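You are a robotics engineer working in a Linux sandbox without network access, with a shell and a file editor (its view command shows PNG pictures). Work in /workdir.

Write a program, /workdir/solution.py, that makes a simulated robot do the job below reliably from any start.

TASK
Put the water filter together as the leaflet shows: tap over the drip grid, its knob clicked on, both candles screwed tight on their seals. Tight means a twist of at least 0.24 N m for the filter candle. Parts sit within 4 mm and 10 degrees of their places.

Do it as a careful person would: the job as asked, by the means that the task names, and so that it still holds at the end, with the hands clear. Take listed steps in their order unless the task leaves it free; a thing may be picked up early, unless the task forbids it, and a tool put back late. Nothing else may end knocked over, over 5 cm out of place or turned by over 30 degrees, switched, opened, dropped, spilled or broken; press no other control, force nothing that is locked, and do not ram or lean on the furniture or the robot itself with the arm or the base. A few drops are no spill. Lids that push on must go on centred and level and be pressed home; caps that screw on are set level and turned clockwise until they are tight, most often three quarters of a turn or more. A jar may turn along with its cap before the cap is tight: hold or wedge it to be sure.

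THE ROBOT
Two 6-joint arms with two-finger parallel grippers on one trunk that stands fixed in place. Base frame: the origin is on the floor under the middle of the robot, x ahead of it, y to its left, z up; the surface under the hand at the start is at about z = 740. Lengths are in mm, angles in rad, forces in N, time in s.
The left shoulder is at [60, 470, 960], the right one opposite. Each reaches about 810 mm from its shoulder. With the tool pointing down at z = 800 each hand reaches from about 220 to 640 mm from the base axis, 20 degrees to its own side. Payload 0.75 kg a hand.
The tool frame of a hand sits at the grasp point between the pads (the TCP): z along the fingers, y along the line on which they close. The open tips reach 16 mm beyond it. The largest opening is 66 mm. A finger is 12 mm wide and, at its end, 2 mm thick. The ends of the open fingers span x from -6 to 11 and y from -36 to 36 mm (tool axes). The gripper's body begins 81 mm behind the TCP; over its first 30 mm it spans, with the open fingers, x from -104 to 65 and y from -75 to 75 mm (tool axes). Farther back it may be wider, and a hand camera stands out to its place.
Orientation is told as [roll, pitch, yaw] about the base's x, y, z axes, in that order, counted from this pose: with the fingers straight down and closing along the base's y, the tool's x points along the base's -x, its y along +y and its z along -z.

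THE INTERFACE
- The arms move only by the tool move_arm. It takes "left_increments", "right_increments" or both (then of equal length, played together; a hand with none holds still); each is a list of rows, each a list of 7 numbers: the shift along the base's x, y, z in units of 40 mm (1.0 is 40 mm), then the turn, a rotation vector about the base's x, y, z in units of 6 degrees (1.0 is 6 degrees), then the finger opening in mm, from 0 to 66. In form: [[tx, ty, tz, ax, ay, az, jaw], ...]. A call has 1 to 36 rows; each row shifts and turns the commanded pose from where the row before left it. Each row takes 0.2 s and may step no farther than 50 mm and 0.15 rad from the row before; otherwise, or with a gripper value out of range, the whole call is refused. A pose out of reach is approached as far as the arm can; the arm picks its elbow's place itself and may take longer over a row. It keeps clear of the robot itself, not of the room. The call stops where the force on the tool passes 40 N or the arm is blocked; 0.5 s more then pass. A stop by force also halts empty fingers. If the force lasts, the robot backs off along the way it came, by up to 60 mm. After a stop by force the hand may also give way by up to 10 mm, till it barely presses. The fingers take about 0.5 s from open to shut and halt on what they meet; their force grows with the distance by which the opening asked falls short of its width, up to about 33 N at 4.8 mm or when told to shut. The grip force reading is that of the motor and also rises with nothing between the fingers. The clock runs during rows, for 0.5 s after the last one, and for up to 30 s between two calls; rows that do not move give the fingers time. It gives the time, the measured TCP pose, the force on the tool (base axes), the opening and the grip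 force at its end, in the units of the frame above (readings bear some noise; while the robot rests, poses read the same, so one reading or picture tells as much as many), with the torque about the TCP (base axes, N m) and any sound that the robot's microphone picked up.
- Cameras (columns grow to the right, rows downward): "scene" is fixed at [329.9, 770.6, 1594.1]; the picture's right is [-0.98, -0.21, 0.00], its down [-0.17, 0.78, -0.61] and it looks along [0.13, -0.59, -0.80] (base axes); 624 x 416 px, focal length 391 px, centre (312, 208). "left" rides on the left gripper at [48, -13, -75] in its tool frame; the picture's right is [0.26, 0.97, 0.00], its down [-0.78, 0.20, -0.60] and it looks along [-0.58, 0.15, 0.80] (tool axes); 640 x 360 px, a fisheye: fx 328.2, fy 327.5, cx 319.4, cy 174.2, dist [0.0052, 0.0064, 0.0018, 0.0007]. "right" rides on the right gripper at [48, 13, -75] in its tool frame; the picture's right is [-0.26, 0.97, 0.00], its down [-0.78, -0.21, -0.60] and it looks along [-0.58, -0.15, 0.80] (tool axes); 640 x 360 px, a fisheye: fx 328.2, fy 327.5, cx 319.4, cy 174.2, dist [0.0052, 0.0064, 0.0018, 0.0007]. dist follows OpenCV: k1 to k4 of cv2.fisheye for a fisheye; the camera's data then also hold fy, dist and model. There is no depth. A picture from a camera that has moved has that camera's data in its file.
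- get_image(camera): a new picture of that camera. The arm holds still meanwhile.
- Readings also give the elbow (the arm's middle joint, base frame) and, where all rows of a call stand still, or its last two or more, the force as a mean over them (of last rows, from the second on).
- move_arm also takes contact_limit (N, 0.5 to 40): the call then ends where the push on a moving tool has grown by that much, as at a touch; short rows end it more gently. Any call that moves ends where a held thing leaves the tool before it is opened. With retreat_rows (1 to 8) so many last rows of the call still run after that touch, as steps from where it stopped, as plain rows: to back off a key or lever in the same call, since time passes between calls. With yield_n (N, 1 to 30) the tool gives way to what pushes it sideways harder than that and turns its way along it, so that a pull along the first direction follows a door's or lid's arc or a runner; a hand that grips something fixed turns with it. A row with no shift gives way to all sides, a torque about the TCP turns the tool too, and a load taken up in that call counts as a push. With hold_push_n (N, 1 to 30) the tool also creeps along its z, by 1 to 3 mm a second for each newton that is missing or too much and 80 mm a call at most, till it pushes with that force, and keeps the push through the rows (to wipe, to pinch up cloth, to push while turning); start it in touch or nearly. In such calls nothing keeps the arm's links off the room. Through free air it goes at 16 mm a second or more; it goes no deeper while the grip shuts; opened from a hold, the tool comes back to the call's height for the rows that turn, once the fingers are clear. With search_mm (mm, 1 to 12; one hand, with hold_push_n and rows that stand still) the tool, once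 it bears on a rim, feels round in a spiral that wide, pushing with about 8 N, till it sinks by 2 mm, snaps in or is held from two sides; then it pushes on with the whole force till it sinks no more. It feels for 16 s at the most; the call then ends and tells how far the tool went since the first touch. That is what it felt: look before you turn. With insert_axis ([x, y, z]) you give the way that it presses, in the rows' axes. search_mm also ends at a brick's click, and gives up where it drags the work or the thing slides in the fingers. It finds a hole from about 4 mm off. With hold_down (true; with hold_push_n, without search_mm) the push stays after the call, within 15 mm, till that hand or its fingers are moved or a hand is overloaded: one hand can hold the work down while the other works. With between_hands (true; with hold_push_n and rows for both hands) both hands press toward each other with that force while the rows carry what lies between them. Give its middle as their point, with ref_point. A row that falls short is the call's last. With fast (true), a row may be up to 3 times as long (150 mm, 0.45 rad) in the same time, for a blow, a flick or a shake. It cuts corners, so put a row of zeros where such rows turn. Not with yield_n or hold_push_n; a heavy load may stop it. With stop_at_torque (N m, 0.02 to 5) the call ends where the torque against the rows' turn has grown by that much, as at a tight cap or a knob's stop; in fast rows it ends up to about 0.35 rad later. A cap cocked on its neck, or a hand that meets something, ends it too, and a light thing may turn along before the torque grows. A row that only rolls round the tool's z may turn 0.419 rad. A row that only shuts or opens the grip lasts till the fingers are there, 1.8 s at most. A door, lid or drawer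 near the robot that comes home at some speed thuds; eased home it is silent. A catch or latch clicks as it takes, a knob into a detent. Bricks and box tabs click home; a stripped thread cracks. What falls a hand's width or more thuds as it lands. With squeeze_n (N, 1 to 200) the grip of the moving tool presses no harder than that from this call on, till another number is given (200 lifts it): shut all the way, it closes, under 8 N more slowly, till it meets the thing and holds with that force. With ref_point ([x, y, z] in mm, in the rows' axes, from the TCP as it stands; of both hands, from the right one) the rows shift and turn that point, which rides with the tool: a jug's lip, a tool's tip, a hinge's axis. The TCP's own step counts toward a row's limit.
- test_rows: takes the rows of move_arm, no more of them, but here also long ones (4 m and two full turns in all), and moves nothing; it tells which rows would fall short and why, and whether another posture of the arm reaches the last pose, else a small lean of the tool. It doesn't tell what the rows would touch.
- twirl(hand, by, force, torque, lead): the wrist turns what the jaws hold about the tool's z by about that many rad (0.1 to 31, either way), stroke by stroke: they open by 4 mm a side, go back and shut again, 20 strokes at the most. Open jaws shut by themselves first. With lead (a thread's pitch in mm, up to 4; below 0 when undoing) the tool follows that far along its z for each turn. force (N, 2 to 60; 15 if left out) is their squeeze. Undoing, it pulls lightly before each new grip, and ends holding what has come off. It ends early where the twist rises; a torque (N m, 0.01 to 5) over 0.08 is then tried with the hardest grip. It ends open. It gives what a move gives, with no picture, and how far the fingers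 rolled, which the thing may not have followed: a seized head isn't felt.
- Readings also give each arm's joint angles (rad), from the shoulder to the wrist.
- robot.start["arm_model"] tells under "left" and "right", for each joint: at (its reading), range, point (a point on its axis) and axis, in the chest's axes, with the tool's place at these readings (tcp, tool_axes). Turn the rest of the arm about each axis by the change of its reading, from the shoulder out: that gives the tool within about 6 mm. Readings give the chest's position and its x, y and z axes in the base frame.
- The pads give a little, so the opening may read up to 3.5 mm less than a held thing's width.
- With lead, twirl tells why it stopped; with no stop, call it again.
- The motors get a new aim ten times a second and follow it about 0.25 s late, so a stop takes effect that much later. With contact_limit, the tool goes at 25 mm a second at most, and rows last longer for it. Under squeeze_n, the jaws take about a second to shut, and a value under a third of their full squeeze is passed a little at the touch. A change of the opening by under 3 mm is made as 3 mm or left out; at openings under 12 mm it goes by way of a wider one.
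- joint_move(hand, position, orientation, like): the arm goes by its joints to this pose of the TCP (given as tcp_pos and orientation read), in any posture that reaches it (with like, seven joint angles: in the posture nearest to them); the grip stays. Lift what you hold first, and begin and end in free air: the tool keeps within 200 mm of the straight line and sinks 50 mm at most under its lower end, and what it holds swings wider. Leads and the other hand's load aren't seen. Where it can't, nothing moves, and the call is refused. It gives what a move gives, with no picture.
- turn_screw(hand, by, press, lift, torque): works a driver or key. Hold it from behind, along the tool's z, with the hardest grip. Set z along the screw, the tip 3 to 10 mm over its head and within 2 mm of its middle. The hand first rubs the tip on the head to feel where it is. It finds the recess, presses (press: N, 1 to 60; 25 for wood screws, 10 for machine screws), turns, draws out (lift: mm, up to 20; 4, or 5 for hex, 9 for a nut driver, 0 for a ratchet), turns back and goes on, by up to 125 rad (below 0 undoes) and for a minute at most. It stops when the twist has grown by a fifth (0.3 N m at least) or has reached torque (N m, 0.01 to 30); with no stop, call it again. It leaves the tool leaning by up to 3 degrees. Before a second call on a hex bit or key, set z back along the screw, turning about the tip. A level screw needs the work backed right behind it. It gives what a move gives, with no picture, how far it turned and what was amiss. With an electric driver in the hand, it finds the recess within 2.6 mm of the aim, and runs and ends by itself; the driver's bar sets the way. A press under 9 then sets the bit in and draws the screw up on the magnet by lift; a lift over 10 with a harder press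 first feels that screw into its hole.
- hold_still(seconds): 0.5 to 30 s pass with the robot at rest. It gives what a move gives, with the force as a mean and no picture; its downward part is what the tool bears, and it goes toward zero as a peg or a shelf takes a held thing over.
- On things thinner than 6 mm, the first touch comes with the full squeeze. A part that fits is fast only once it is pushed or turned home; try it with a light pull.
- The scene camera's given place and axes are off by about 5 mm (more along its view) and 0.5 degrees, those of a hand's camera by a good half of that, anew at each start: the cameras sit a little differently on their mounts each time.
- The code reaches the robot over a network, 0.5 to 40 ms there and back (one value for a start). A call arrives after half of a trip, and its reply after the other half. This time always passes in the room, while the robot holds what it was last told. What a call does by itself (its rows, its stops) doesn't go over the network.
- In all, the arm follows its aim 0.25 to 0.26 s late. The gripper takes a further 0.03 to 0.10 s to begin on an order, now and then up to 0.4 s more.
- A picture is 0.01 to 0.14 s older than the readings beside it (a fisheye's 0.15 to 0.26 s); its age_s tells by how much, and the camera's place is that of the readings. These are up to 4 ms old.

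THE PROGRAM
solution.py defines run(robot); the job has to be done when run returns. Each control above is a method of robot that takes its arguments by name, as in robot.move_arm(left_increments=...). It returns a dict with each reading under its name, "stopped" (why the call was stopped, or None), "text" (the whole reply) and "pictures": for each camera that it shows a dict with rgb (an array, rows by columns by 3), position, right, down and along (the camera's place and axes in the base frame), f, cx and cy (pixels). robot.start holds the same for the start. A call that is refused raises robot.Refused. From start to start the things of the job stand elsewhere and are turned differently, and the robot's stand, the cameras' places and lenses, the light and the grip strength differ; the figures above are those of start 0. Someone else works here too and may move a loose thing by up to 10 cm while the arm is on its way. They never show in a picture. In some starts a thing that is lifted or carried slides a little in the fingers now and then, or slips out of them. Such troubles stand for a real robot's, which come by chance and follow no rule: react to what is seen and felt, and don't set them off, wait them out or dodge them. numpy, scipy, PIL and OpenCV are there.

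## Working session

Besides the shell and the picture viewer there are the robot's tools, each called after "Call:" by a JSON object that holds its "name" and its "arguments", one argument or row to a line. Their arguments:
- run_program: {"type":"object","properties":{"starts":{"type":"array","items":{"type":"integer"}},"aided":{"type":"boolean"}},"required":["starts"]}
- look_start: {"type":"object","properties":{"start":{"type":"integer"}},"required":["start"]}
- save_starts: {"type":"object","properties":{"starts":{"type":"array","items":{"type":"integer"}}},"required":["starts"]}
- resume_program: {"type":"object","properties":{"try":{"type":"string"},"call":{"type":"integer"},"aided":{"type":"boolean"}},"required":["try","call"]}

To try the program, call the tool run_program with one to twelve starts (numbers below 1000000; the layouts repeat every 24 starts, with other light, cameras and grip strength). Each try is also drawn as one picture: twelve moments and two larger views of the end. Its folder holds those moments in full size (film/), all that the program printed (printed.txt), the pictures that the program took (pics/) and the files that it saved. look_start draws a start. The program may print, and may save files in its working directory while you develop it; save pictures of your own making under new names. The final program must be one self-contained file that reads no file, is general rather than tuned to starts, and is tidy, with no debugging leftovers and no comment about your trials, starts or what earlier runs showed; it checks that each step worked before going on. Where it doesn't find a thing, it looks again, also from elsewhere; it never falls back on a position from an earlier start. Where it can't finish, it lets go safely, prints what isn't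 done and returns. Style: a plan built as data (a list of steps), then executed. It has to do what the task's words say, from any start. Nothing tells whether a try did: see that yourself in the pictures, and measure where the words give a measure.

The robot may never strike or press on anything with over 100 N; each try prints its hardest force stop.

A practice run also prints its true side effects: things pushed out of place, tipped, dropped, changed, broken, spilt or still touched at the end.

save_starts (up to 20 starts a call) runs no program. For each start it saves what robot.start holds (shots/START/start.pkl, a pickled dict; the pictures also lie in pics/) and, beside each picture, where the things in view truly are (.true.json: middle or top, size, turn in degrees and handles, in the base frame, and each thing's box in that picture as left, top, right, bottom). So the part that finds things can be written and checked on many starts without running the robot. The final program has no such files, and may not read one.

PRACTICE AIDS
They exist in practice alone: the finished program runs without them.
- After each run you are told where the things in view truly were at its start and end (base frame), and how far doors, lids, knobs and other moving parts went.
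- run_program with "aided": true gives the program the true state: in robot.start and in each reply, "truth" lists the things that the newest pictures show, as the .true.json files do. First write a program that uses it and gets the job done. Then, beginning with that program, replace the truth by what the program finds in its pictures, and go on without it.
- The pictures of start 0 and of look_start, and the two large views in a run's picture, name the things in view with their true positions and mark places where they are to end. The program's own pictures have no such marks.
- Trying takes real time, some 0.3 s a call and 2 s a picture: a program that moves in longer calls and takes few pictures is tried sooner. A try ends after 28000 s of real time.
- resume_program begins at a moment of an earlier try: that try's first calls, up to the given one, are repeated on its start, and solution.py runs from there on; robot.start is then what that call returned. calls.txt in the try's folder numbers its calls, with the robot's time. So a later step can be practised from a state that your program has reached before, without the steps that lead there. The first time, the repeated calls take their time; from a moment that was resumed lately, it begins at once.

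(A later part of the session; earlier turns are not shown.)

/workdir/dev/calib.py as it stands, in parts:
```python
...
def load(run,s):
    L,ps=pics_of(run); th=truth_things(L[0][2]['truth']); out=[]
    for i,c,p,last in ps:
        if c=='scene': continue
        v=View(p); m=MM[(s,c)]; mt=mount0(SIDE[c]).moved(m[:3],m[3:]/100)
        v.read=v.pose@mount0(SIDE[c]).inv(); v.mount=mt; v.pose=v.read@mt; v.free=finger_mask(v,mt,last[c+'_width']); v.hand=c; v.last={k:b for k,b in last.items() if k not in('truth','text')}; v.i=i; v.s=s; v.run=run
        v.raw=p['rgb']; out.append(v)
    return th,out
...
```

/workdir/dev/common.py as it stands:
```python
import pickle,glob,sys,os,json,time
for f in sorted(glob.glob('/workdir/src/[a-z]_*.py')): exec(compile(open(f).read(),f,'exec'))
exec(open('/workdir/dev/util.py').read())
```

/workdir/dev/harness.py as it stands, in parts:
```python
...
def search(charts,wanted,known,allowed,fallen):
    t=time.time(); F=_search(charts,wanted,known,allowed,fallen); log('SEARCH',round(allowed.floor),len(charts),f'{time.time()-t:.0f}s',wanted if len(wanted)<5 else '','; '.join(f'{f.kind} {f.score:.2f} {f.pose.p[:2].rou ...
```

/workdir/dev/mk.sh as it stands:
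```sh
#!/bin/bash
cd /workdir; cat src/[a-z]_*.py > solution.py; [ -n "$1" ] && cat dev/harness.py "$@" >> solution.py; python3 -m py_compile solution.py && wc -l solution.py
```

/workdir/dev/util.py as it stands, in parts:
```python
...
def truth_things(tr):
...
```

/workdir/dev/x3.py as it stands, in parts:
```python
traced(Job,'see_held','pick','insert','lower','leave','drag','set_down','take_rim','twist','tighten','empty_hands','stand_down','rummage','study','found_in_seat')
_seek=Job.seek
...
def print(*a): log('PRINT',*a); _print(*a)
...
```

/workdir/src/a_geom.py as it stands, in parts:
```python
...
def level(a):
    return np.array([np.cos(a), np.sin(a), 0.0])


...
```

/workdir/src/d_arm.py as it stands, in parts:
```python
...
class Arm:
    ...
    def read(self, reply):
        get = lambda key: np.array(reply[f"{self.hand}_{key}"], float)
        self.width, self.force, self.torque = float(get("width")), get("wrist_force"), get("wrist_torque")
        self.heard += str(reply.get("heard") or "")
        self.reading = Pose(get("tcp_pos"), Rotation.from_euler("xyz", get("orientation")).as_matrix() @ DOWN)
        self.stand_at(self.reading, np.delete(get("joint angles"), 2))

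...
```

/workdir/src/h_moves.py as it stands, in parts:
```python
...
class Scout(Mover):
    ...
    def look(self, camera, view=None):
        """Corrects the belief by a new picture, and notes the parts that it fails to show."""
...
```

Call:
{"name": "run_program", "arguments": {
  "starts": [1000,1001,1002,1003,1004,1005,1006,1007,1008,1009,1010,1011]
}}

```text
start 1000: the program ran to its end; ended at 1241 s after 599 calls; force stops 0; side effects: none; picture: runs/036_start1000/film.png
truly, at the start (base frame, mm): filter stand middle [631.0, 123.0, 776.0], turned -86.0 degrees; drip grid middle [362.0, 188.0, 749.0], turned 74.0 degrees; tap tank middle [660.0, 361.0, 799.0], turned -92.0 degrees; stone cage middle [485.0, 290.0, 774.0], turned 64.0 degrees; middle dish middle [407.0, 453.0, 756.0], turned 88.0 degrees; carbon cartridge middle [638.0, 544.0, 765.0], turned 73.0 degrees; candle tank middle [661.0, -145.0, 788.0], turned -91.0 degrees; filter lid middle [433.0, -254.0, 762.0], turned 94.0 degrees; rubber seal middle [353.0, 43.0, 744.0], turned 69.0 degrees; rubber seal middle [426.0, -30.0, 744.0], turned 55.0 degrees; tap knob middle [408.0, 270.0, 749.0], turned 60.0 degrees; filter candle middle [506.0, -104.0, 776.0], turned 86.0 degrees; filter candle middle [590.0, -303.0, 776.0], turned 98.0 degrees
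truly, at the end (base frame, mm): filter stand middle [341.0, -130.0, 776.0], turned -82.0 degrees; drip grid middle [247.0, -143.0, 755.0], turned 71.0 degrees; tap tank middle [348.0, -129.0, 861.0], turned -84.0 degrees; stone cage middle [373.0, -127.0, 848.0], turned 52.0 degrees; middle dish middle [374.0, -127.0, 928.0], turned -63.0 degrees; carbon cartridge middle [373.0, -127.0, 909.0], turned 68.0 degrees; candle tank middle [372.0, -128.0, 983.0], turned -82.0 degrees; filter lid middle [372.0, -129.0, 1045.0], turned 94.0 degrees; tap knob middle [247.0, -140.0, 859.0], turned 109.0 degrees; filter candle middle [367.0, -87.0, 992.0], turned 55.0 degrees; filter candle middle [378.0, -170.0, 992.0], turned 120.0 degrees
Trouble in 'draw the stand within reach of both hands': the cage is not where it was
The candle 1 is tight, at a twist of 0.47 N m.
The candle 2 is tight, at a twist of 0.55 N m.
The water filter is put together.

start 1001: the program ran to its end; ended at 1159 s after 576 calls; force stops 0; side effects: none; picture: runs/036_start1001/film.png
truly, at the start (base frame, mm): filter stand middle [574.0, 63.0, 776.0], turned -94.0 degrees; drip grid middle [365.0, 110.0, 749.0], turned 56.0 degrees; tap tank middle [667.0, 312.0, 799.0], turned -87.0 degrees; stone cage middle [475.0, 289.0, 774.0], turned 68.0 degrees; middle dish middle [404.0, 440.0, 756.0], turned 89.0 degrees; carbon cartridge middle [731.0, 468.0, 765.0], turned 120.0 degrees; candle tank middle [681.0, -167.0, 788.0], turned -90.0 degrees; filter lid middle [421.0, -263.0, 762.0], turned 88.0 degrees; rubber seal middle [332.0, -2.0, 744.0], turned 89.0 degrees; rubber seal middle [367.0, -131.0, 744.0], turned 116.0 degrees; tap knob middle [394.0,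 188.0, 749.0], turned 116.0 degrees; filter candle middle [450.0, -120.0, 776.0], turned 110.0 degrees; filter candle middle [605.0, -313.0, 776.0], turned 94.0 degrees
truly, at the end (base frame, mm): filter stand middle [348.0, -127.0, 776.0], turned -94.0 degrees; drip grid middle [253.0, -119.0, 755.0], turned 66.0 degrees; tap tank middle [355.0, -129.0, 861.0], turned -94.0 degrees; stone cage middle [380.0, -130.0, 848.0], turned 70.0 degrees; middle dish middle [379.0, -131.0, 928.0], turned -62.0 degrees; carbon cartridge middle [380.0, -131.0, 909.0], turned 89.0 degrees; candle tank middle [379.0, -132.0, 983.0], turned -93.0 degrees; filter lid middle [379.0, -134.0, 1045.0], turned 87.0 degrees; rubber seal middle [376.0, -174.0, 951.0], turned 164.0 degrees; tap knob middle [253.0, -121.0, 859.0], turned 163.0 degrees; filter candle middle [377.0, -174.0, 992.0], turned 119.0 degrees; filter candle middle [381.0, -90.0, 992.0], turned 71.0 degrees
The candle 1 is tight, at a twist of 0.45 N m.
The candle 2 is tight, at a twist of 0.46 N m.
The water filter is put together.

start 1002: the program ran to its end; ended at 1384 s after 664 calls; force stops 0; side effects: none; picture: runs/036_start1002/film.png
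truly, at the start (base frame, mm): filter stand middle [584.0, 140.0, 776.0], turned -102.0 degrees; drip grid middle [378.0, 248.0, 749.0], turned 72.0 degrees; tap tank middle [606.0, 393.0, 799.0], turned -92.0 degrees; stone cage middle [391.0, 344.0, 774.0], turned 71.0 degrees; middle dish middle [374.0, 492.0, 756.0], turned 91.0 degrees; carbon cartridge middle [603.0, 570.0, 765.0], turned 107.0 degrees; candle tank middle [641.0, -106.0, 788.0], turned -92.0 degrees; filter lid middle [389.0, -201.0, 762.0], turned 92.0 degrees; rubber seal middle [305.0, 125.0, 744.0], turned 65.0 degrees; rubber seal middle [281.0, -15.0, 744.0], turned 77.0 degrees; tap knob middle [307.0, 278.0, 749.0], turned 109.0 degrees; filter candle middle [395.0, -47.0, 776.0], turned 86.0 degrees; filter candle middle [533.0, -270.0, 776.0], turned 83.0 degrees
truly, at the end (base frame, mm): filter stand middle [346.0, -131.0, 776.0], turned -98.0 degrees; drip grid middle [252.0, -117.0, 755.0], turned 75.0 degrees; tap tank middle [353.0, -134.0, 861.0], turned -97.0 degrees; stone cage middle [378.0, -137.0, 848.0], turned 59.0 degrees; middle dish middle [378.0, -138.0, 928.0], turned -119.0 degrees; carbon cartridge middle [379.0, -138.0, 909.0], turned 103.0 degrees; candle tank middle [378.0, -139.0, 983.0], turned -98.0 degrees; filter lid middle [378.0, -139.0, 1045.0], turned 92.0 degrees; tap knob middle [252.0, -122.0, 859.0], turned 174.0 degrees; filter candle middle [384.0, -97.0, 992.0], turned 77.0 degrees; filter candle middle [372.0, -180.0, 992.0], turned 87.0 degrees
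The candle 1 is tight, at a twist of 0.64 N m.
The candle 2 is tight, at a twist of 0.52 N m.
The water filter is put together.

start 1003: the program ran to its end; ended at 1169 s after 571 calls; force stops 0; side effects: none; picture: runs/036_start1003/film.png
truly, at the start (base frame, mm): filter stand middle [577.0, 70.0, 776.0], turned -88.0 degrees; drip grid middle [357.0, 178.0, 749.0], turned 86.0 degrees; tap tank middle [649.0, 345.0, 799.0], turned -90.0 degrees; stone cage middle [451.0, 294.0, 774.0], turned 66.0 degrees; middle dish middle [430.0, 462.0, 756.0], turned 84.0 degrees; carbon cartridge middle [713.0, 491.0, 765.0], turned 123.0 degrees; candle tank middle [667.0, -153.0, 788.0], turned -91.0 degrees; filter lid middle [424.0, -300.0, 762.0], turned 78.0 degrees; rubber seal middle [387.0, -21.0, 744.0], turned 100.0 degrees; rubber seal middle [419.0, -143.0, 744.0], turned 95.0 degrees; tap knob middle [367.0, 284.0, 749.0], turned 108.0 degrees; filter candle middle [515.0, -119.0, 776.0], turned 82.0 degrees; filter candle middle [612.0, -345.0, 776.0], turned 56.0 degrees
truly, at the end (base frame, mm): filter stand middle [350.0, -121.0, 776.0], turned -88.0 degrees; drip grid middle [255.0, -124.0, 755.0], turned 84.0 degrees; tap tank middle [357.0, -124.0, 861.0], turned -85.0 degrees; stone cage middle [383.0, -122.0, 848.0], turned 67.0 degrees; middle dish middle [383.0, -123.0, 928.0], turned -67.0 degrees; carbon cartridge middle [383.0, -123.0, 909.0], turned 92.0 degrees; candle tank middle [382.0, -123.0, 983.0], turned -87.0 degrees; filter lid middle [382.0, -125.0, 1045.0], turned 78.0 degrees; rubber seal middle [384.0, -166.0, 951.0], turned 164.0 degrees; tap knob middle [256.0, -133.0, 859.0], turned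 169.0 degrees; filter candle middle [384.0, -165.0, 992.0], turned 92.0 degrees; filter candle middle [380.0, -81.0, 992.0], turned 48.0 degrees
The candle 1 is tight, at a twist of 0.48 N m.
The candle 2 is tight, at a twist of 0.47 N m.
The water filter is put together.

start 1004: the program ran to its end; ended at 1259 s after 607 calls; force stops 0; side effects: none; picture: runs/036_start1004/film.png
truly, at the start (base frame, mm): filter stand middle [560.0, 122.0, 776.0], turned -97.0 degrees; drip grid middle [368.0, 223.0, 749.0], turned 100.0 degrees; tap tank middle [662.0, 342.0, 799.0], turned -89.0 degrees; stone cage middle [466.0, 297.0, 774.0], turned 120.0 degrees; middle dish middle [425.0, 505.0, 756.0], turned 88.0 degrees; carbon cartridge middle [603.0, 487.0, 765.0], turned 121.0 degrees; candle tank middle [650.0, -147.0, 788.0], turned -86.0 degrees; filter lid middle [425.0, -255.0, 762.0], turned 92.0 degrees; rubber seal middle [343.0, 55.0, 744.0], turned 64.0 degrees; rubber seal middle [335.0, -101.0, 744.0], turned 123.0 degrees; tap knob middle [393.0, 371.0, 749.0], turned 61.0 degrees; filter candle middle [494.0, -72.0, 776.0], turned 112.0 degrees; filter candle middle [592.0, -345.0, 776.0], turned 55.0 degrees
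truly, at the end (base frame, mm): filter stand middle [341.0, -130.0, 776.0], turned -99.0 degrees; drip grid middle [248.0, -114.0, 755.0], turned 96.0 degrees; tap tank middle [349.0, -132.0, 861.0], turned -98.0 degrees; stone cage middle [374.0, -137.0, 848.0], turned 122.0 degrees; middle dish middle [374.0, -137.0, 928.0], turned -110.0 degrees; carbon cartridge middle [374.0, -137.0, 909.0], turned 121.0 degrees; candle tank middle [374.0, -138.0, 983.0], turned -101.0 degrees; filter lid middle [374.0, -140.0, 1045.0], turned 92.0 degrees; rubber seal middle [366.0, -179.0, 951.0], turned 119.0 degrees; tap knob middle [248.0, -118.0, 859.0], turned 94.0 degrees; filter candle middle [366.0, -180.0, 992.0], turned 120.0 degrees; filter candle middle [382.0, -97.0, 992.0], turned 45.0 degrees
The candle 1 is tight, at a twist of 0.46 N m.
The candle 2 is tight, at a twist of 0.55 N m.
The water filter is put together.

start 1005: the program ran to its end; ended at 1314 s after 621 calls; force stops 0; side effects: none; picture: runs/036_start1005/film.png
truly, at the start (base frame, mm): filter stand middle [618.0, 108.0, 776.0], turned -85.0 degrees; drip grid middle [364.0, 110.0, 749.0], turned 56.0 degrees; tap tank middle [658.0, 339.0, 799.0], turned -96.0 degrees; stone cage middle [467.0, 317.0, 774.0], turned 74.0 degrees; middle dish middle [411.0, 486.0, 756.0], turned 86.0 degrees; carbon cartridge middle [572.0, 534.0, 765.0], turned 111.0 degrees; candle tank middle [658.0, -164.0, 788.0], turned -88.0 degrees; filter lid middle [425.0, -251.0, 762.0], turned 92.0 degrees; rubber seal middle [442.0, 25.0, 744.0], turned 108.0 degrees; rubber seal middle [369.0, 5.0, 744.0], turned 89.0 degrees; tap knob middle [408.0, 182.0, 749.0], turned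 82.0 degrees; filter candle middle [442.0, -63.0, 776.0], turned 96.0 degrees; filter candle middle [640.0, -328.0, 776.0], turned 90.0 degrees
truly, at the end (base frame, mm): filter stand middle [349.0, -129.0, 776.0], turned -80.0 degrees; drip grid middle [255.0, -145.0, 755.0], turned 86.0 degrees; tap tank middle [356.0, -129.0, 861.0], turned -80.0 degrees; stone cage middle [381.0, -125.0, 848.0], turned 72.0 degrees; middle dish middle [380.0, -125.0, 928.0], turned -79.0 degrees; carbon cartridge middle [380.0, -126.0, 909.0], turned 110.0 degrees; candle tank middle [379.0, -126.0, 983.0], turned -83.0 degrees; filter lid middle [379.0, -127.0, 1045.0], turned 92.0 degrees; rubber seal middle [384.0, -168.0, 951.0], turned 176.0 degrees; tap knob middle [255.0, -147.0, 859.0], turned 129.0 degrees; filter candle middle [384.0, -168.0, 992.0], turned 132.0 degrees; filter candle middle [374.0, -84.0, 992.0], turned 93.0 degrees
Trouble in 'draw the stand within reach of both hands': the cage is not where it was
The candle 1 is tight, at a twist of 0.49 N m.
The candle 2 is tight, at a twist of 0.45 N m.
The water filter is put together.

start 1006: the program ran to its end; ended at 1414 s after 682 calls; force stops 0; side effects: none; picture: runs/036_start1006/film.png
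truly, at the start (base frame, mm): filter stand middle [593.0, 109.0, 776.0], turned -86.0 degrees; drip grid middle [396.0, 190.0, 749.0], turned 114.0 degrees; tap tank middle [672.0, 343.0, 799.0], turned -91.0 degrees; stone cage middle [498.0, 333.0, 774.0], turned 75.0 degrees; middle dish middle [421.0, 489.0, 756.0], turned 94.0 degrees; carbon cartridge middle [603.0, 511.0, 765.0], turned 80.0 degrees; candle tank middle [671.0, -138.0, 788.0], turned -100.0 degrees; filter lid middle [425.0, -292.0, 762.0], turned 100.0 degrees; rubber seal middle [395.0, 97.0, 744.0], turned 88.0 degrees; rubber seal middle [420.0, -90.0, 744.0], turned 95.0 degrees; tap knob middle [346.0, 288.0, 749.0], turned 101.0 degrees; filter candle middle [496.0, -111.0, 776.0], turned 91.0 degrees; filter candle middle [639.0, -311.0, 776.0], turned 76.0 degrees
truly, at the end (base frame, mm): filter stand middle [345.0, -142.0, 776.0], turned -91.0 degrees; drip grid middle [251.0, -139.0, 755.0], turned 136.0 degrees; tap tank middle [352.0, -144.0, 861.0], turned -90.0 degrees; stone cage middle [379.0, -143.0, 848.0], turned 80.0 degrees; middle dish middle [378.0, -145.0, 928.0], turned -105.0 degrees; carbon cartridge middle [377.0, -146.0, 909.0], turned 78.0 degrees; candle tank middle [377.0, -146.0, 983.0], turned -92.0 degrees; filter lid middle [377.0, -148.0, 1045.0], turned 100.0 degrees; tap knob middle [250.0, -145.0, 859.0], turned 158.0 degrees; filter candle middle [379.0, -104.0, 992.0], turned 93.0 degrees; filter candle middle [376.0, -188.0, 992.0], turned 96.0 degrees
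Trouble in 'draw the stand within reach of both hands': the cage is not where it was
The candle 1 is tight, at a twist of 0.51 N m.
The candle 2 is tight, at a twist of 0.56 N m.
The water filter is put together.

start 1007: the program ran to its end; ended at 1295 s after 625 calls; force stops 0; side effects: none; picture: runs/036_start1007/film.png
truly, at the start (base frame, mm): filter stand middle [572.0, 68.0, 776.0], turned -90.0 degrees; drip grid middle [342.0, 209.0, 749.0], turned 81.0 degrees; tap tank middle [667.0, 359.0, 799.0], turned -86.0 degrees; stone cage middle [490.0, 298.0, 774.0], turned 125.0 degrees; middle dish middle [431.0, 460.0, 756.0], turned 83.0 degrees; carbon cartridge middle [683.0, 528.0, 765.0], turned 116.0 degrees; candle tank middle [675.0, -164.0, 788.0], turned -93.0 degrees; filter lid middle [435.0, -296.0, 762.0], turned 80.0 degrees; rubber seal middle [514.0, -98.0, 744.0], turned 50.0 degrees; rubber seal middle [358.0, 6.0, 744.0], turned 57.0 degrees; tap knob middle [421.0, 203.0, 749.0], turned 106.0 degrees; filter candle middle [442.0, -91.0, 776.0], turned 81.0 degrees; filter candle middle [597.0, -327.0, 776.0], turned 86.0 degrees
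truly, at the end (base frame, mm): filter stand middle [347.0, -129.0, 776.0], turned -91.0 degrees; drip grid middle [252.0, -126.0, 755.0], turned 94.0 degrees; tap tank middle [354.0, -129.0, 861.0], turned -93.0 degrees; stone cage middle [380.0, -130.0, 848.0], turned 124.0 degrees; middle dish middle [378.0, -129.0, 928.0], turned -33.0 degrees; carbon cartridge middle [378.0, -129.0, 909.0], turned 84.0 degrees; candle tank middle [377.0, -130.0, 983.0], turned -93.0 degrees; filter lid middle [378.0, -128.0, 1045.0], turned 85.0 degrees; rubber seal middle [375.0, -171.0, 951.0], turned 103.0 degrees; rubber seal middle [379.0, -87.0, 951.0], turned 85.0 degrees; tap knob middle [252.0, -123.0, 859.0], turned 154.0 degrees; filter candle middle [380.0, -88.0, 992.0], turned 89.0 degrees; filter candle middle [375.0, -172.0, 992.0], turned 106.0 degrees
Trouble in 'set the middle dish on the tap tank': the left hand was stopped in row 13 (left hand): the held thing left the tool; the commanded pose is now the measured one
The candle 1 is tight, at a twist of 0.53 N m.
The candle 2 is tight, at a twist of 0.48 N m.
The water filter is put together.

start 1008: the program ran to its end; ended at 1227 s after 600 calls; force stops 0; side effects: none; picture: runs/036_start1008/film.png
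truly, at the start (base frame, mm): filter stand middle [607.0, 81.0, 776.0], turned -98.0 degrees; drip grid middle [382.0, 85.0, 749.0], turned 97.0 degrees; tap tank middle [663.0, 362.0, 799.0], turned -92.0 degrees; stone cage middle [456.0, 304.0, 774.0], turned 100.0 degrees; middle dish middle [418.0, 458.0, 756.0], turned 85.0 degrees; carbon cartridge middle [586.0, 526.0, 765.0], turned 101.0 degrees; candle tank middle [664.0, -152.0, 788.0], turned -81.0 degrees; filter lid middle [425.0, -275.0, 762.0], turned 86.0 degrees; rubber seal middle [338.0, 12.0, 744.0], turned 75.0 degrees; rubber seal middle [358.0, -71.0, 744.0], turned 77.0 degrees; tap knob middle [365.0, 183.0, 749.0], turned 120.0 degrees; filter candle middle [487.0, -99.0, 776.0], turned 85.0 degrees; filter candle middle [583.0, -338.0, 776.0], turned 81.0 degrees
truly, at the end (base frame, mm): filter stand middle [348.0, -124.0, 776.0], turned -96.0 degrees; drip grid middle [253.0, -116.0, 755.0], turned 115.0 degrees; tap tank middle [354.0, -126.0, 861.0], turned -96.0 degrees; stone cage middle [380.0, -128.0, 848.0], turned 101.0 degrees; middle dish middle [379.0, -130.0, 928.0], turned -64.0 degrees; carbon cartridge middle [380.0, -130.0, 909.0], turned 101.0 degrees; candle tank middle [379.0, -131.0, 983.0], turned -95.0 degrees; filter lid middle [379.0, -132.0, 1045.0], turned 86.0 degrees; tap knob middle [253.0, -114.0, 859.0], turned 164.0 degrees; filter candle middle [375.0, -172.0, 992.0], turned 91.0 degrees; filter candle middle [383.0, -89.0, 992.0], turned 73.0 degrees
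Trouble in 'set the candle tank on the dish': the right hand was stopped in row 8 (right hand): the held thing left the tool; the commanded pose is now the measured one
The candle 1 is tight, at a twist of 0.51 N m.
The candle 2 is tight, at a twist of 0.44 N m.
The water filter is put together.

start 1009: the program ran to its end; ended at 1293 s after 609 calls; force stops 0; side effects: none; picture: runs/036_start1009/film.png
truly, at the start (base frame, mm): filter stand middle [590.0, 81.0, 776.0], turned -102.0 degrees; drip grid middle [378.0, 78.0, 749.0], turned 99.0 degrees; tap tank middle [661.0, 337.0, 799.0], turned -90.0 degrees; stone cage middle [466.0, 295.0, 774.0], turned 76.0 degrees; middle dish middle [426.0, 451.0, 756.0], turned 100.0 degrees; carbon cartridge middle [652.0, 508.0, 765.0], turned 91.0 degrees; candle tank middle [662.0, -147.0, 788.0], turned -92.0 degrees; filter lid middle [411.0, -269.0, 762.0], turned 95.0 degrees; rubber seal middle [348.0, -6.0, 744.0], turned 79.0 degrees; rubber seal middle [405.0, -94.0, 744.0], turned 98.0 degrees; tap knob middle [394.0, 232.0, 749.0], turned 60.0 degrees; filter candle middle [495.0, -107.0, 776.0], turned 76.0 degrees; filter candle middle [628.0, -296.0, 776.0], turned 90.0 degrees
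truly, at the end (base frame, mm): filter stand middle [348.0, -120.0, 776.0], turned -103.0 degrees; drip grid middle [256.0, -99.0, 755.0], turned 110.0 degrees; tap tank middle [357.0, -121.0, 861.0], turned -104.0 degrees; stone cage middle [382.0, -127.0, 848.0], turned 77.0 degrees; middle dish middle [382.0, -126.0, 928.0], turned -50.0 degrees; carbon cartridge middle [383.0, -125.0, 909.0], turned 75.0 degrees; candle tank middle [382.0, -126.0, 983.0], turned -100.0 degrees; filter lid middle [382.0, -125.0, 1045.0], turned 95.0 degrees; rubber seal middle [389.0, -84.0, 951.0], turned 111.0 degrees; rubber seal middle [374.0, -167.0, 951.0], turned 146.0 degrees; tap knob middle [258.0, -95.0, 859.0], turned 90.0 degrees; filter candle middle [390.0, -85.0, 992.0], turned 71.0 degrees; filter candle middle [375.0, -167.0, 992.0], turned 114.0 degrees
Trouble in 'draw the stand within reach of both hands': the cage is not where it was
The candle 1 is tight, at a twist of 0.52 N m.
The candle 2 is tight, at a twist of 0.55 N m.
The water filter is put together.

start 1010: the program ran to its end; ended at 1340 s after 646 calls; force stops 0; side effects: none; picture: runs/036_start1010/film.png
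truly, at the start (base frame, mm): filter stand middle [604.0, 88.0, 776.0], turned -102.0 degrees; drip grid middle [388.0, 94.0, 749.0], turned 53.0 degrees; tap tank middle [658.0, 352.0, 799.0], turned -88.0 degrees; stone cage middle [488.0, 316.0, 774.0], turned 90.0 degrees; middle dish middle [406.0, 457.0, 756.0], turned 94.0 degrees; carbon cartridge middle [603.0, 539.0, 765.0], turned 105.0 degrees; candle tank middle [664.0, -158.0, 788.0], turned -90.0 degrees; filter lid middle [450.0, -265.0, 762.0], turned 104.0 degrees; rubber seal middle [376.0, 14.0, 744.0], turned 86.0 degrees; rubber seal middle [345.0, -38.0, 744.0], turned 94.0 degrees; tap knob middle [347.0, 286.0, 749.0], turned 102.0 degrees; filter candle middle [445.0, -101.0, 776.0], turned 86.0 degrees; filter candle middle [626.0, -328.0, 776.0], turned 65.0 degrees
truly, at the end (base frame, mm): filter stand middle [344.0, -125.0, 776.0], turned -98.0 degrees; drip grid middle [251.0, -111.0, 755.0], turned 70.0 degrees; tap tank middle [351.0, -126.0, 861.0], turned -95.0 degrees; stone cage middle [377.0, -128.0, 848.0], turned 74.0 degrees; middle dish middle [377.0, -128.0, 928.0], turned -71.0 degrees; carbon cartridge middle [376.0, -127.0, 909.0], turned 104.0 degrees; candle tank middle [376.0, -128.0, 983.0], turned -98.0 degrees; filter lid middle [376.0, -128.0, 1045.0], turned 104.0 degrees; rubber seal middle [370.0, -169.0, 951.0], turned 145.0 degrees; tap knob middle [250.0, -118.0, 859.0], turned 153.0 degrees; filter candle middle [370.0, -170.0, 992.0], turned 108.0 degrees; filter candle middle [381.0, -87.0, 992.0], turned 57.0 degrees
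Trouble in 'draw the stand within reach of both hands': the seal 2 is not where it was
The candle 1 is tight, at a twist of 0.48 N m.
The candle 2 is tight, at a twist of 0.52 N m.
The water filter is put together.

start 1011: the program ran to its end; ended at 1204 s after 592 calls; force stops 0; side effects: none; picture: runs/036_start1011/film.png
truly, at the start (base frame, mm): filter stand middle [625.0, 101.0, 776.0], turned -81.0 degrees; drip grid middle [420.0, 142.0, 749.0], turned 120.0 degrees; tap tank middle [661.0, 354.0, 799.0], turned -92.0 degrees; stone cage middle [465.0, 272.0, 774.0], turned 71.0 degrees; middle dish middle [422.0, 448.0, 756.0], turned 97.0 degrees; carbon cartridge middle [578.0, 526.0, 765.0], turned 108.0 degrees; candle tank middle [649.0, -144.0, 788.0], turned -97.0 degrees; filter lid middle [408.0, -251.0, 762.0], turned 97.0 degrees; rubber seal middle [367.0, 20.0, 744.0], turned 82.0 degrees; rubber seal middle [341.0, -102.0, 744.0], turned 121.0 degrees; tap knob middle [363.0, 221.0, 749.0], turned 84.0 degrees; filter candle middle [477.0, -88.0, 776.0], turned 100.0 degrees; filter candle middle [625.0, -344.0, 776.0], turned 125.0 degrees
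truly, at the end (base frame, mm): filter stand middle [345.0, -133.0, 776.0], turned -81.0 degrees; drip grid middle [252.0, -147.0, 755.0], turned 101.0 degrees; tap tank middle [352.0, -131.0, 861.0], turned -81.0 degrees; stone cage middle [378.0, -128.0, 848.0], turned 77.0 degrees; middle dish middle [376.0, -128.0, 928.0], turned -51.0 degrees; carbon cartridge middle [376.0, -127.0, 909.0], turned 109.0 degrees; candle tank middle [375.0, -128.0, 983.0], turned -83.0 degrees; filter lid middle [374.0, -127.0, 1045.0], turned 96.0 degrees; rubber seal middle [380.0, -169.0, 951.0], turned -167.0 degrees; tap knob middle [252.0, -148.0, 859.0], turned 145.0 degrees; filter candle middle [380.0, -170.0, 992.0], turned 136.0 degrees; filter candle middle [370.0, -86.0, 992.0], turned 129.0 degrees
Trouble in 'draw the stand within reach of both hands': the right hand was stopped in row 10 (right hand): the held thing left the tool; the commanded pose is now the measured one
The candle 1 is tight, at a twist of 0.54 N m.
The candle 2 is tight, at a twist of 0.56 N m.
The water filter is put together.
```

```bash
cd /workdir; cp solution.py dev/solution_036.py; ls runs/036_start1006; cat dev/util.py | head -30; cat dev/yw.py
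```

```text
calls.txt
film
film.png
pics
printed.txt
solution.py
np.set_printoptions(suppress=True,linewidth=220,precision=2)
NAMES={'filter stand':'stand','drip grid':'grid','tap tank':'tap tank','stone cage':'cage','middle dish':'dish','carbon cartridge':'cartridge','candle tank':'candle tank','filter lid':'lid','rubber seal':'seal','tap knob':'knob','filter candle':'candle'}
def truth_things(tr):
    out=[]
    for t in tr:
        if t['name'] not in NAMES: continue
        k=NAMES[t['name']]; y=np.radians(t['yaw']); p=np.array(t['centre'],float); p[2]-=t['size'][2]/2
        if not t['tilt']: p[2]=t['foot_top_z'][0]
        if k in('stand','tap tank'):
            y-=np.pi/2; p-=level(y)*(34 if k=='stand' else 26)
        P=Pose(p,about_z(y)); P.true_tilt=t['tilt']; out.append((k,P))
    return out
def shot_truth(s):
    tr={}
    for f in glob.glob(f'/workdir/shots/{s}/pics/*.true.json'):
        for t in json.load(open(f))['things']: tr[tuple(t['centre'])]=t
    return truth_things(tr.values())
def overlay(v,bodies,s=1.5,gain=1.2):
    im=np.clip(cv2.resize(v.rgb[:,:,::-1],None,fx=s,fy=s,interpolation=cv2.INTER_CUBIC)*gain,0,255).astype(np.uint8)
    for c in cv2.findContours(v.free.copy(),cv2.RETR_LIST,cv2.CHAIN_APPROX_NONE)[0]: cv2.polylines(im,[(c*s).astype(np.int32)],True,(255,0,255),1)
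    for k in range(len(bodies)):
        e=edges_of(v,bodies,k)
        if not len(e.uv): continue
        r,w=likeliest(*peaks(v,e,3),0*e.uv[:,0],0.8)
        for (a,b),ww in zip(e.uv,w): cv2.circle(im,(int(round((a+.5)*s-.5)),int(round((b+.5)*s-.5))),1,(0,255,0) if ww>0.5 else (0,0,255),-1)
    return im
# true yaw history (stand, tap tank, candle tank) from snapshots' truth
import pickle,glob,sys,re
for run in sys.argv[1:]:
  for d in sorted(glob.glob(f'/workdir/runs/{run}*')):
    step=None; out=[]; at={}
    for l in open(d+'/dev.txt'):
        m=re.search(r'STEP (\d+)',l)
        if m: step=int(m[1])
        m=re.search(r'look(\d+)',l)
        if m: at[int(m[1])]=step
    last={}; hist={}
    for n in sorted(at):
        if (at[n] or 0)<3: continue
        T={t['name']:t for t in pickle.load(open(f'{d}/snap/{n}.pkl','rb'))['truth'] or []}
        for k in ('filter stand','tap tank','candle tank'):
            if k in T: last[k]=T[k]['yaw']
        hist[at[n]]=dict(last)
    f=lambda s:hist.get(s,{})
    print(d[-12:],'stand',' '.join('%d'%f(s).get('filter stand',0) for s in (3,5,13,18)),'| tap-stand',' '.join('%+d'%(f(s)['tap tank']-f(s)['filter stand']) for s in (3,4,5,6,7,8,9,10,14,16,17,19) if s in hist),'| candle-stand',' '.join('%+d'%(f(s)['candle tank']-f(s)['filter stand']) for s in (10,11,12,13,14,15,16,17,18,19) if s in hist))
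```

View /workdir/runs/036_start1006/film.png

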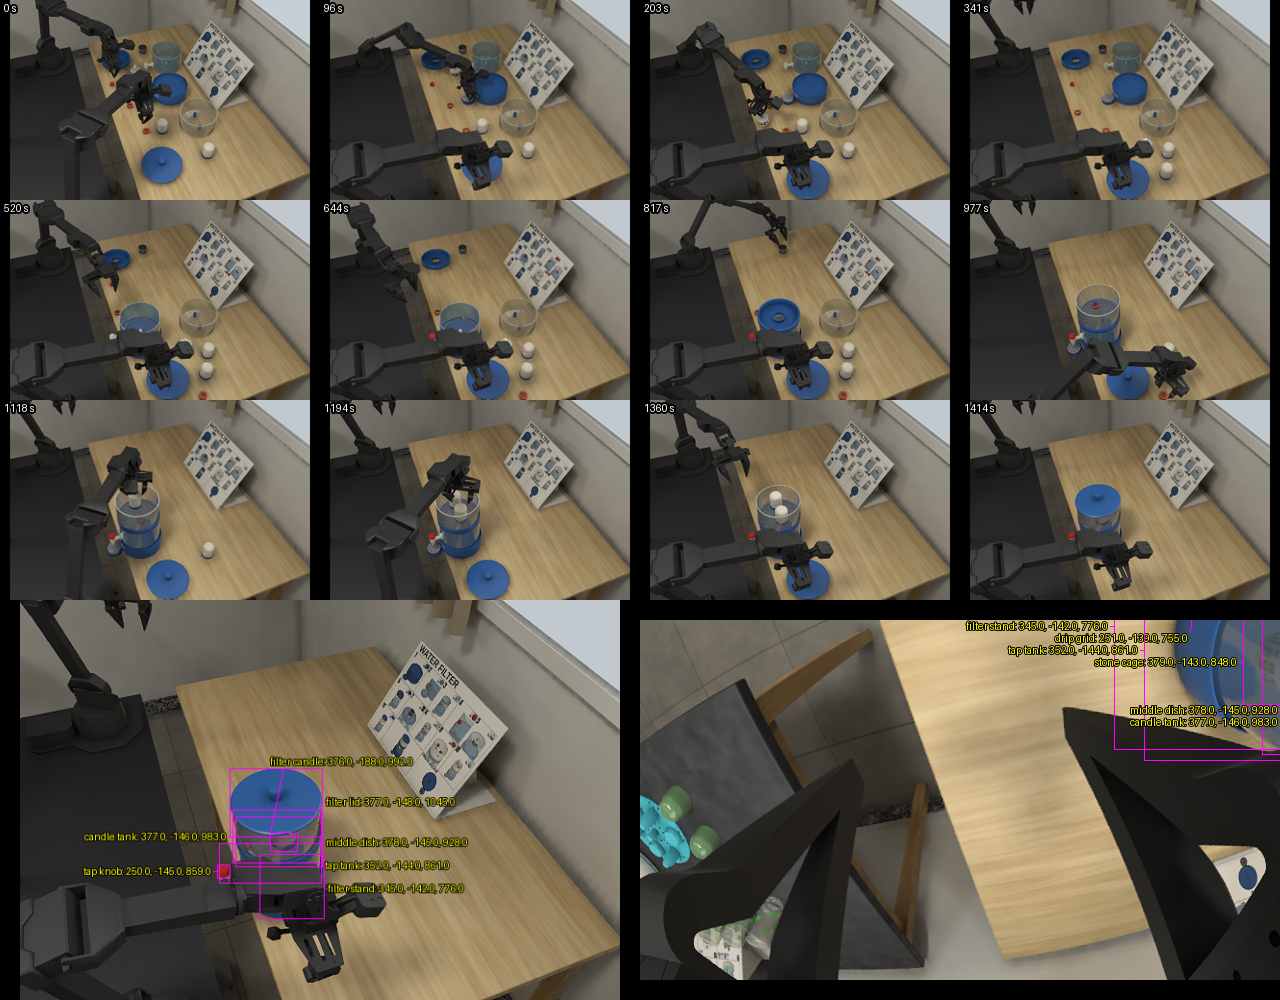

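```bash
cd /workdir; cat > dev/off.py <<'EOF'
exec(open('/workdir/dev/common.py').read())
import re
rows=[]
for run in sys.argv[1:]:
  for d in sorted(glob.glob(f'/workdir/runs/{run}*')):
    step=None; at={}
    for l in open(d+'/dev.txt'):
        m=re.search(r'STEP (\d+)',l)
        if m: step=int(m[1])
        m=re.search(r'look(\d+)',l)
        if m: at[int(m[1])]=step
    last={}; hist={}
    ends={s:n for n,s in sorted(at.items())}
    for n in sorted(at):
        if (at[n] or 0)<3 or n<ends[at[n]]-3: continue
        for k,P in truth_things(pickle.load(open(f'{d}/snap/{n}.pkl','rb'))['truth'] or []): last[k]=P
        hist[at[n]]=dict(last)
    if max(hist)<18: continue
    def axis(T,k):
        P=T[k]; return (P.p+level(P.yaw)*{'stand':34-33.4,'tap tank':26-25.9}.get(k,0))[:2]
    T=hist[max(hist)]; S=axis(T,'stand'); ks=['tap tank','dish','candle tank','lid']
    row=[axis(T,k)-S for k in ks]; rows.append(row)
    h=lambda k,ss:' '.join('%+.0f,%+.0f'%tuple(axis(hist[s],k)-axis(hist[s],'stand')) for s in ss if s in hist)
    print(d[-12:],' '.join('%.1f'%np.linalg.norm(r) for r in row),'| tap',h('tap tank',(3,6,8,10,16)),'| dish',h('dish',(8,10,16)),'| ct',h('candle tank',(10,13,14,16,17)),'| lid',h('lid',(19,)))
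rows=np.array(rows); print('mean',rows.mean(0).round(1).tolist()); print('sd',rows.std(0).round(1).tolist())
EOF
OMP_NUM_THREADS=1 python3 dev/off.py 031 032
```

```text
031_start206 1.2 2.8 2.7 2.1 | tap -0,-1 -0,-2 +1,-2 +1,-2 -0,+1 | dish +1,-3 -0,-1 -1,+2 | ct -0,-0 -2,+2 -1,+3 -1,+3 -0,+3 | lid 
031_start301 0.8 1.5 2.8 3.5 | tap +0,+2 +0,+2 +1,-0 +1,-0 +0,-1 | dish +2,-1 -1,-1 -0,-2 | ct -1,+0 -2,-1 -3,-1 -0,-3 -1,-3 | lid 
031_start302 1.0 1.8 2.7 1.7 | tap -0,-2 -2,-0 -1,-1 -1,-1 -0,+0 | dish -1,-1 -1,+1 -0,+2 | ct -2,+1 -1,+3 -1,+3 -1,+3 -0,+3 | lid 
031_start303 0.8 2.2 3.5 2.1 | tap +0,-1 +2,-2 +1,-1 +1,-1 +1,-0 | dish -1,-1 -1,-2 +0,-2 | ct -1,-1 -1,-3 -1,-2 +0,-1 -2,-3 | lid 
031_start304 2.3 2.4 3.8 3.8 | tap -0,+2 +0,+1 +0,+0 +0,+0 -1,+2 | dish +1,+0 -0,+0 -0,+3 | ct -1,+0 -2,+3 -1,+4 -1,+3 -2,+3 | lid 
031_start305 0.9 2.9 4.1 5.0 | tap -1,+0 -1,+0 -0,-1 -1,-1 -1,-1 | dish -0,-2 -2,-1 -1,-3 | ct -2,+0 -1,-3 -2,-3 -1,-4 -1,-4 | lid 
031_start306 1.3 2.9 3.8 5.2 | tap -1,-1 -1,-1 -0,-1 -0,-1 +0,-1 | dish -3,-1 -3,-1 -1,-2 | ct -3,-1 -2,-4 -2,-4 -1,-3 -2,-3 | lid 
031_start307 1.4 2.2 3.5 4.4 | tap -0,+0 -1,-1 +0,-1 +0,-1 +0,-2 | dish +1,-2 -0,-2 +1,-3 | ct -1,-2 -1,-2 -1,-2 +1,-4 -1,-3 | lid 
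031_start308 1.7 3.1 3.6 4.5 | tap +1,-1 -0,-0 +1,+1 -0,-0 -0,-2 | dish -0,+0 -1,+0 -0,-2 | ct -1,+2 -2,-3 -2,-3 -0,-3 -2,-3 | lid 
031_start309 1.7 2.9 3.2 4.9 | tap +0,+1 -2,+1 -1,+1 -1,+1 +1,-2 | dish -1,+1 -1,+1 -0,-3 | ct -2,+2 -1,-3 -1,-2 +1,-4 -1,-3 | lid 
031_start310 0.7 1.6 1.8 3.2 | tap +1,+2 +2,-2 +1,-1 +0,-1 +0,+1 | dish +2,-3 -0,-2 +2,+1 | ct -1,-1 -2,+1 -2,+1 +3,+1 +2,-1 | lid 
031_start311 1.8 2.4 4.3 5.2 | tap -0,+0 +0,-1 +0,-2 +0,-2 -1,-2 | dish +2,-0 -0,-1 -1,-2 | ct -1,-2 -2,-1 -2,-1 -1,-4 -1,-4 | lid 
032_start313 1.7 2.4 3.2 2.1 | tap +0,-1 +2,-0 +1,-1 +1,-1 +1,+2 | dish +1,-2 +1,-2 +1,+3 | ct +0,-3 +0,-1 +0,+3 +0,+4 +0,+4 | lid -1,+2
032_start314 0.4 0.4 1.0 0.7 | tap +2,-1 -1,-1 -0,+0 +1,+0 -0,+0 | dish +0,+0 +0,+0 -1,+1 | ct +0,+0 +0,+2 +0,+3 +0,+2 +1,+0 | lid +0,-1
032_start315 1.6 3.1 4.1 4.1 | tap -0,+1 +2,+1 +2,-1 +1,-2 -1,-1 | dish +1,-1 -1,-2 -3,+0 | ct -2,-2 -2,+3 -4,+0 -3,+0 -3,+0 | lid -4,+0
032_start316 1.3 2.6 2.9 3.8 | tap +1,-1 -0,-1 +0,-0 -1,-0 +0,-1 | dish -0,+0 -0,-2 +1,-3 | ct -1,-3 -1,-3 -0,-4 -0,-4 -0,-4 | lid -1,-4
032_start317 1.1 1.6 2.5 2.5 | tap -0,+1 +1,+1 +1,+0 +1,+0 +1,+1 | dish -0,+0 -0,-1 +1,+1 | ct -1,-1 -0,+0 -2,+2 +1,+2 +1,+2 | lid +1,+2
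032_start318 1.5 3.2 4.2 4.2 | tap -0,+0 +0,-1 -1,+0 +1,+0 +0,-2 | dish -1,-1 -0,-0 +1,-3 | ct -1,-1 -0,-2 +1,-3 +1,-4 +1,-4 | lid +1,-4
032_start319 0.6 2.4 3.8 4.7 | tap -0,+1 +1,+1 -0,+0 +1,-1 -0,-0 | dish +1,-0 -0,-0 -1,-2 | ct -1,-1 -2,-0 -1,-3 -1,-3 -1,-3 | lid -2,-4
032_start320 2.4 3.1 3.5 2.6 | tap +1,+1 +1,-0 +0,+1 +1,+1 +1,+2 | dish -1,+1 +0,+1 +0,+3 | ct -1,+0 +0,+2 -2,+4 -1,+4 -1,+4 | lid -2,+2
032_start321 1.3 2.5 3.8 4.7 | tap -1,-0 +2,-2 +1,-2 +1,-1 +0,-1 | dish +1,-1 +2,+0 +0,-3 | ct +1,-1 +0,+0 -2,-3 -1,-4 -1,-4 | lid -2,-4
032_start322 0.4 2.4 3.6 3.7 | tap +1,+0 +2,+0 +2,+1 +1,-0 -0,-1 | dish +3,-1 -0,-1 -1,-3 | ct -1,-1 -1,+0 -1,-3 -2,-4 -2,-4 | lid -2,-3
032_start323 1.7 3.2 4.5 4.1 | tap -0,-0 -0,+0 -0,+1 -0,+1 -1,-2 | dish -0,+1 -2,+1 -0,-3 | ct -3,+1 -1,-3 -1,-4 -0,-5 -0,-5 | lid -1,-4
mean [[-0.0, -0.3], [-0.5, -0.9], [-1.2, -1.3], [-1.0, -2.0]]
sd [[0.6, 1.2], [1.0, 2.1], [1.3, 2.6], [1.4, 2.8]]
```

```bash
cd /workdir; OMP_NUM_THREADS=1 python3 dev/yw.py 032; grep -c "TWIST tap" runs/032*/dev.txt | tr '\n' ' ' | sed 's/runs\/032_start//g; s/\/dev.txt//g'; echo; grep -c "TWIST candle" runs/032*/dev.txt | tr '\n' ' '| sed 's/runs\/032_start//g; s/\/dev.txt//g'; echo; grep -h "TWIST" runs/032*/dev.txt | awk '{print $4,$5,$NF}' | cut -c1-22 | tr '\n' ';'
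```

```text
032_start312 stand -97 -97 -97 0 | tap-stand +0 +0 +0 +0 +0 +0 +0 +0 | candle-stand +0 +1 +0 +0
032_start313 stand -102 -102 -102 -102 | tap-stand -4 -4 -3 +0 +0 +1 +1 +1 +0 +0 +0 +0 | candle-stand +0 +1 +2 +1 +0 +0 +0 +0 +2 +2
032_start314 stand -102 -102 -101 -101 | tap-stand -1 -1 -1 +4 +4 +4 +4 +4 +3 +2 +2 +2 | candle-stand -1 +0 +0 +0 -1 +0 -5 +0 +1 +1
032_start315 stand -82 -82 -82 -82 | tap-stand +0 +0 -1 -1 -1 +1 +1 +1 +2 +1 +1 +1 | candle-stand +1 +3 +3 +3 +2 +2 -1 -1 -1 -1
032_start316 stand -89 -89 -89 -89 | tap-stand -2 -2 -1 -1 -1 +2 +2 +2 +2 +2 +2 +2 | candle-stand +0 +0 +0 +0 +0 +0 +0 +0 +2 +2
032_start317 stand -82 -82 -82 -82 | tap-stand +0 +0 +0 +0 +0 +1 +1 +1 +0 +0 +0 +0 | candle-stand +0 +1 +1 +1 -1 +0 +0 +0 +1 +1
032_start318 stand -88 -88 -88 -88 | tap-stand -1 -1 +2 +2 +2 +3 +2 +3 +3 +3 +3 +4 | candle-stand +1 +1 +1 +1 +0 +0 +0 +0 +1 +1
032_start319 stand -93 -93 -93 -95 | tap-stand +0 +0 +0 +0 -1 +0 +0 +0 +0 +0 +0 +0 | candle-stand +0 +1 +0 +1 +0 +0 -1 -1 +0 +0
032_start320 stand -78 -78 -78 -78 | tap-stand +1 +1 +1 +1 +1 +2 +2 +3 +2 +1 +1 +2 | candle-stand +2 +2 +2 +1 +1 +2 +0 +0 +0 +0
032_start321 stand -78 -78 -78 -79 | tap-stand -4 -4 -4 +0 +0 +2 +2 +2 +4 +3 +3 +3 | candle-stand +1 +1 +1 +2 +2 +2 -1 -1 -2 -2
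032_start322 stand -97 -97 -97 -100 | tap-stand -2 -2 -3 +1 +1 +2 +2 +2 +2 +1 +1 +1 | candle-stand +0 +2 +2 +2 +1 +2 -2 -2 -2 -2
032_start323 stand -87 -87 -87 -92 | tap-stand -2 -2 -1 -1 -1 -1 -1 -1 -2 -3 -3 -2 | candle-stand +2 +2 -1 -1 -1 -1 -3 -3 -1 -1
312:0 313:1 314:1 315:0 316:0 317:0 318:0 319:0 320:0 321:1 322:1 323:0 
312:0 313:0 314:1 315:0 316:0 317:0 318:0 319:0 320:0 321:0 322:0 323:0 
tap tank 0.05560340370;tap tank 0.04842947268;candle tank 0.07988054;tap tank 0.07214426529;tap tank 0.04607005649;
```

```bash
cd /workdir; ls start0 start0/pics; python3 -c "
import json;d=json.load(open('shots/0/pics/'+sorted(f for f in __import__('os').listdir('shots/0/pics') if 'scene' in f and 'true' in f)[0]));print(d.keys());print(json.dumps(d)[:1500])"
```

```text
start0:
pics

start0/pics:
000_left.json
000_left.png
000_right.json
000_right.png
000_scene.json
000_scene.png
dict_keys(['time_s', 'things'])
{"time_s": 0.0, "things": [{"name": "filter stand", "centre": [607.0, 81.0, 776.0], "size": [190.0, 258.0, 72.0], "yaw": -98.0, "tilt": 0, "foot_top_z": [740.0, 812.0], "box": [223, 140, 314, 206]}, {"name": "drip grid", "centre": [382.0, 85.0, 749.0], "size": [60.0, 60.0, 18.0], "yaw": 97.0, "tilt": 0, "foot_top_z": [740.0, 758.0], "box": [338, 186, 360, 207]}, {"name": "tap tank", "centre": [663.0, 362.0, 799.0], "size": [176.0, 228.0, 118.0], "yaw": -92.0, "tilt": 0, "foot_top_z": [740.0, 858.0], "box": [156, 205, 261, 295]}, {"name": "stone cage", "centre": [456.0, 304.0, 774.0], "size": [58.0, 58.0, 68.0], "yaw": 100.0, "tilt": 0, "foot_top_z": [740.0, 808.0], "box": [292, 243, 316, 271]}, {"name": "middle dish", "centre": [418.0, 458.0, 756.0], "size": [180.0, 180.0, 32.0], "yaw": 85.0, "tilt": 0, "foot_top_z": [740.0, 772.0], "box": [263, 280, 346, 363]}, {"name":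 "carbon cartridge", "centre": [586.0, 526.0, 765.0], "size": [54.0, 54.0, 51.0], "yaw": 101.0, "tilt": 0, "foot_top_z": [740.0, 791.0], "box": [206, 315, 234, 346]}, {"name": "candle tank", "centre": [664.0, -152.0, 788.0], "size": [176.0, 176.0, 96.0], "yaw": -81.0, "tilt": 0, "foot_top_z": [740.0, 836.0], "box": [243, 86, 302, 144]}, {"name": "filter lid", "centre": [425.0, -275.0, 762.0], "size": [180.0, 180.0, 45.0], "yaw": 86.0, "tilt": 0, "foot_top_z": [740.0, 785.0], "box": [327, 94, 381, 130]}, {"name": "rubber seal", "centre": [338.0, 12.0, 744.0], "size": [34.0, 34.0, 9.0], "yaw": 75.0, "tilt": 0, "
```

View /workdir/start0/pics/000_scene.png

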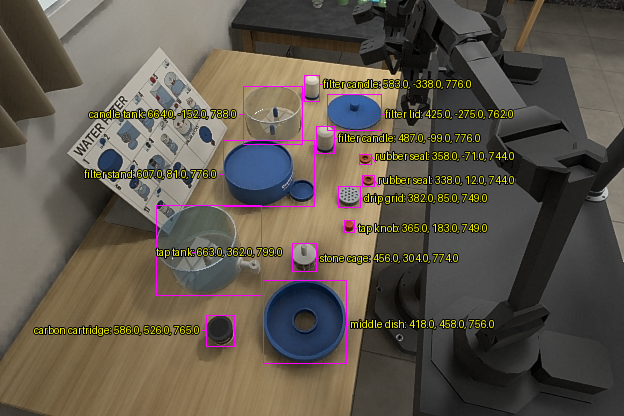

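```bash
cd /workdir; sed -i "s/traced(Job,'see_held','pick',/traced(Job,'pick',/" dev/x3.py; cat dev/r.py; dev/mk.sh dev/x3.py dev/r.py; df -h /workdir | tail -1; du -sh runs
```

```text
def run(robot):
    go(Job(Rec(robot)))
2399 solution.py
/dev/vda        252G   15G   67G  19% /
14G	runs
```

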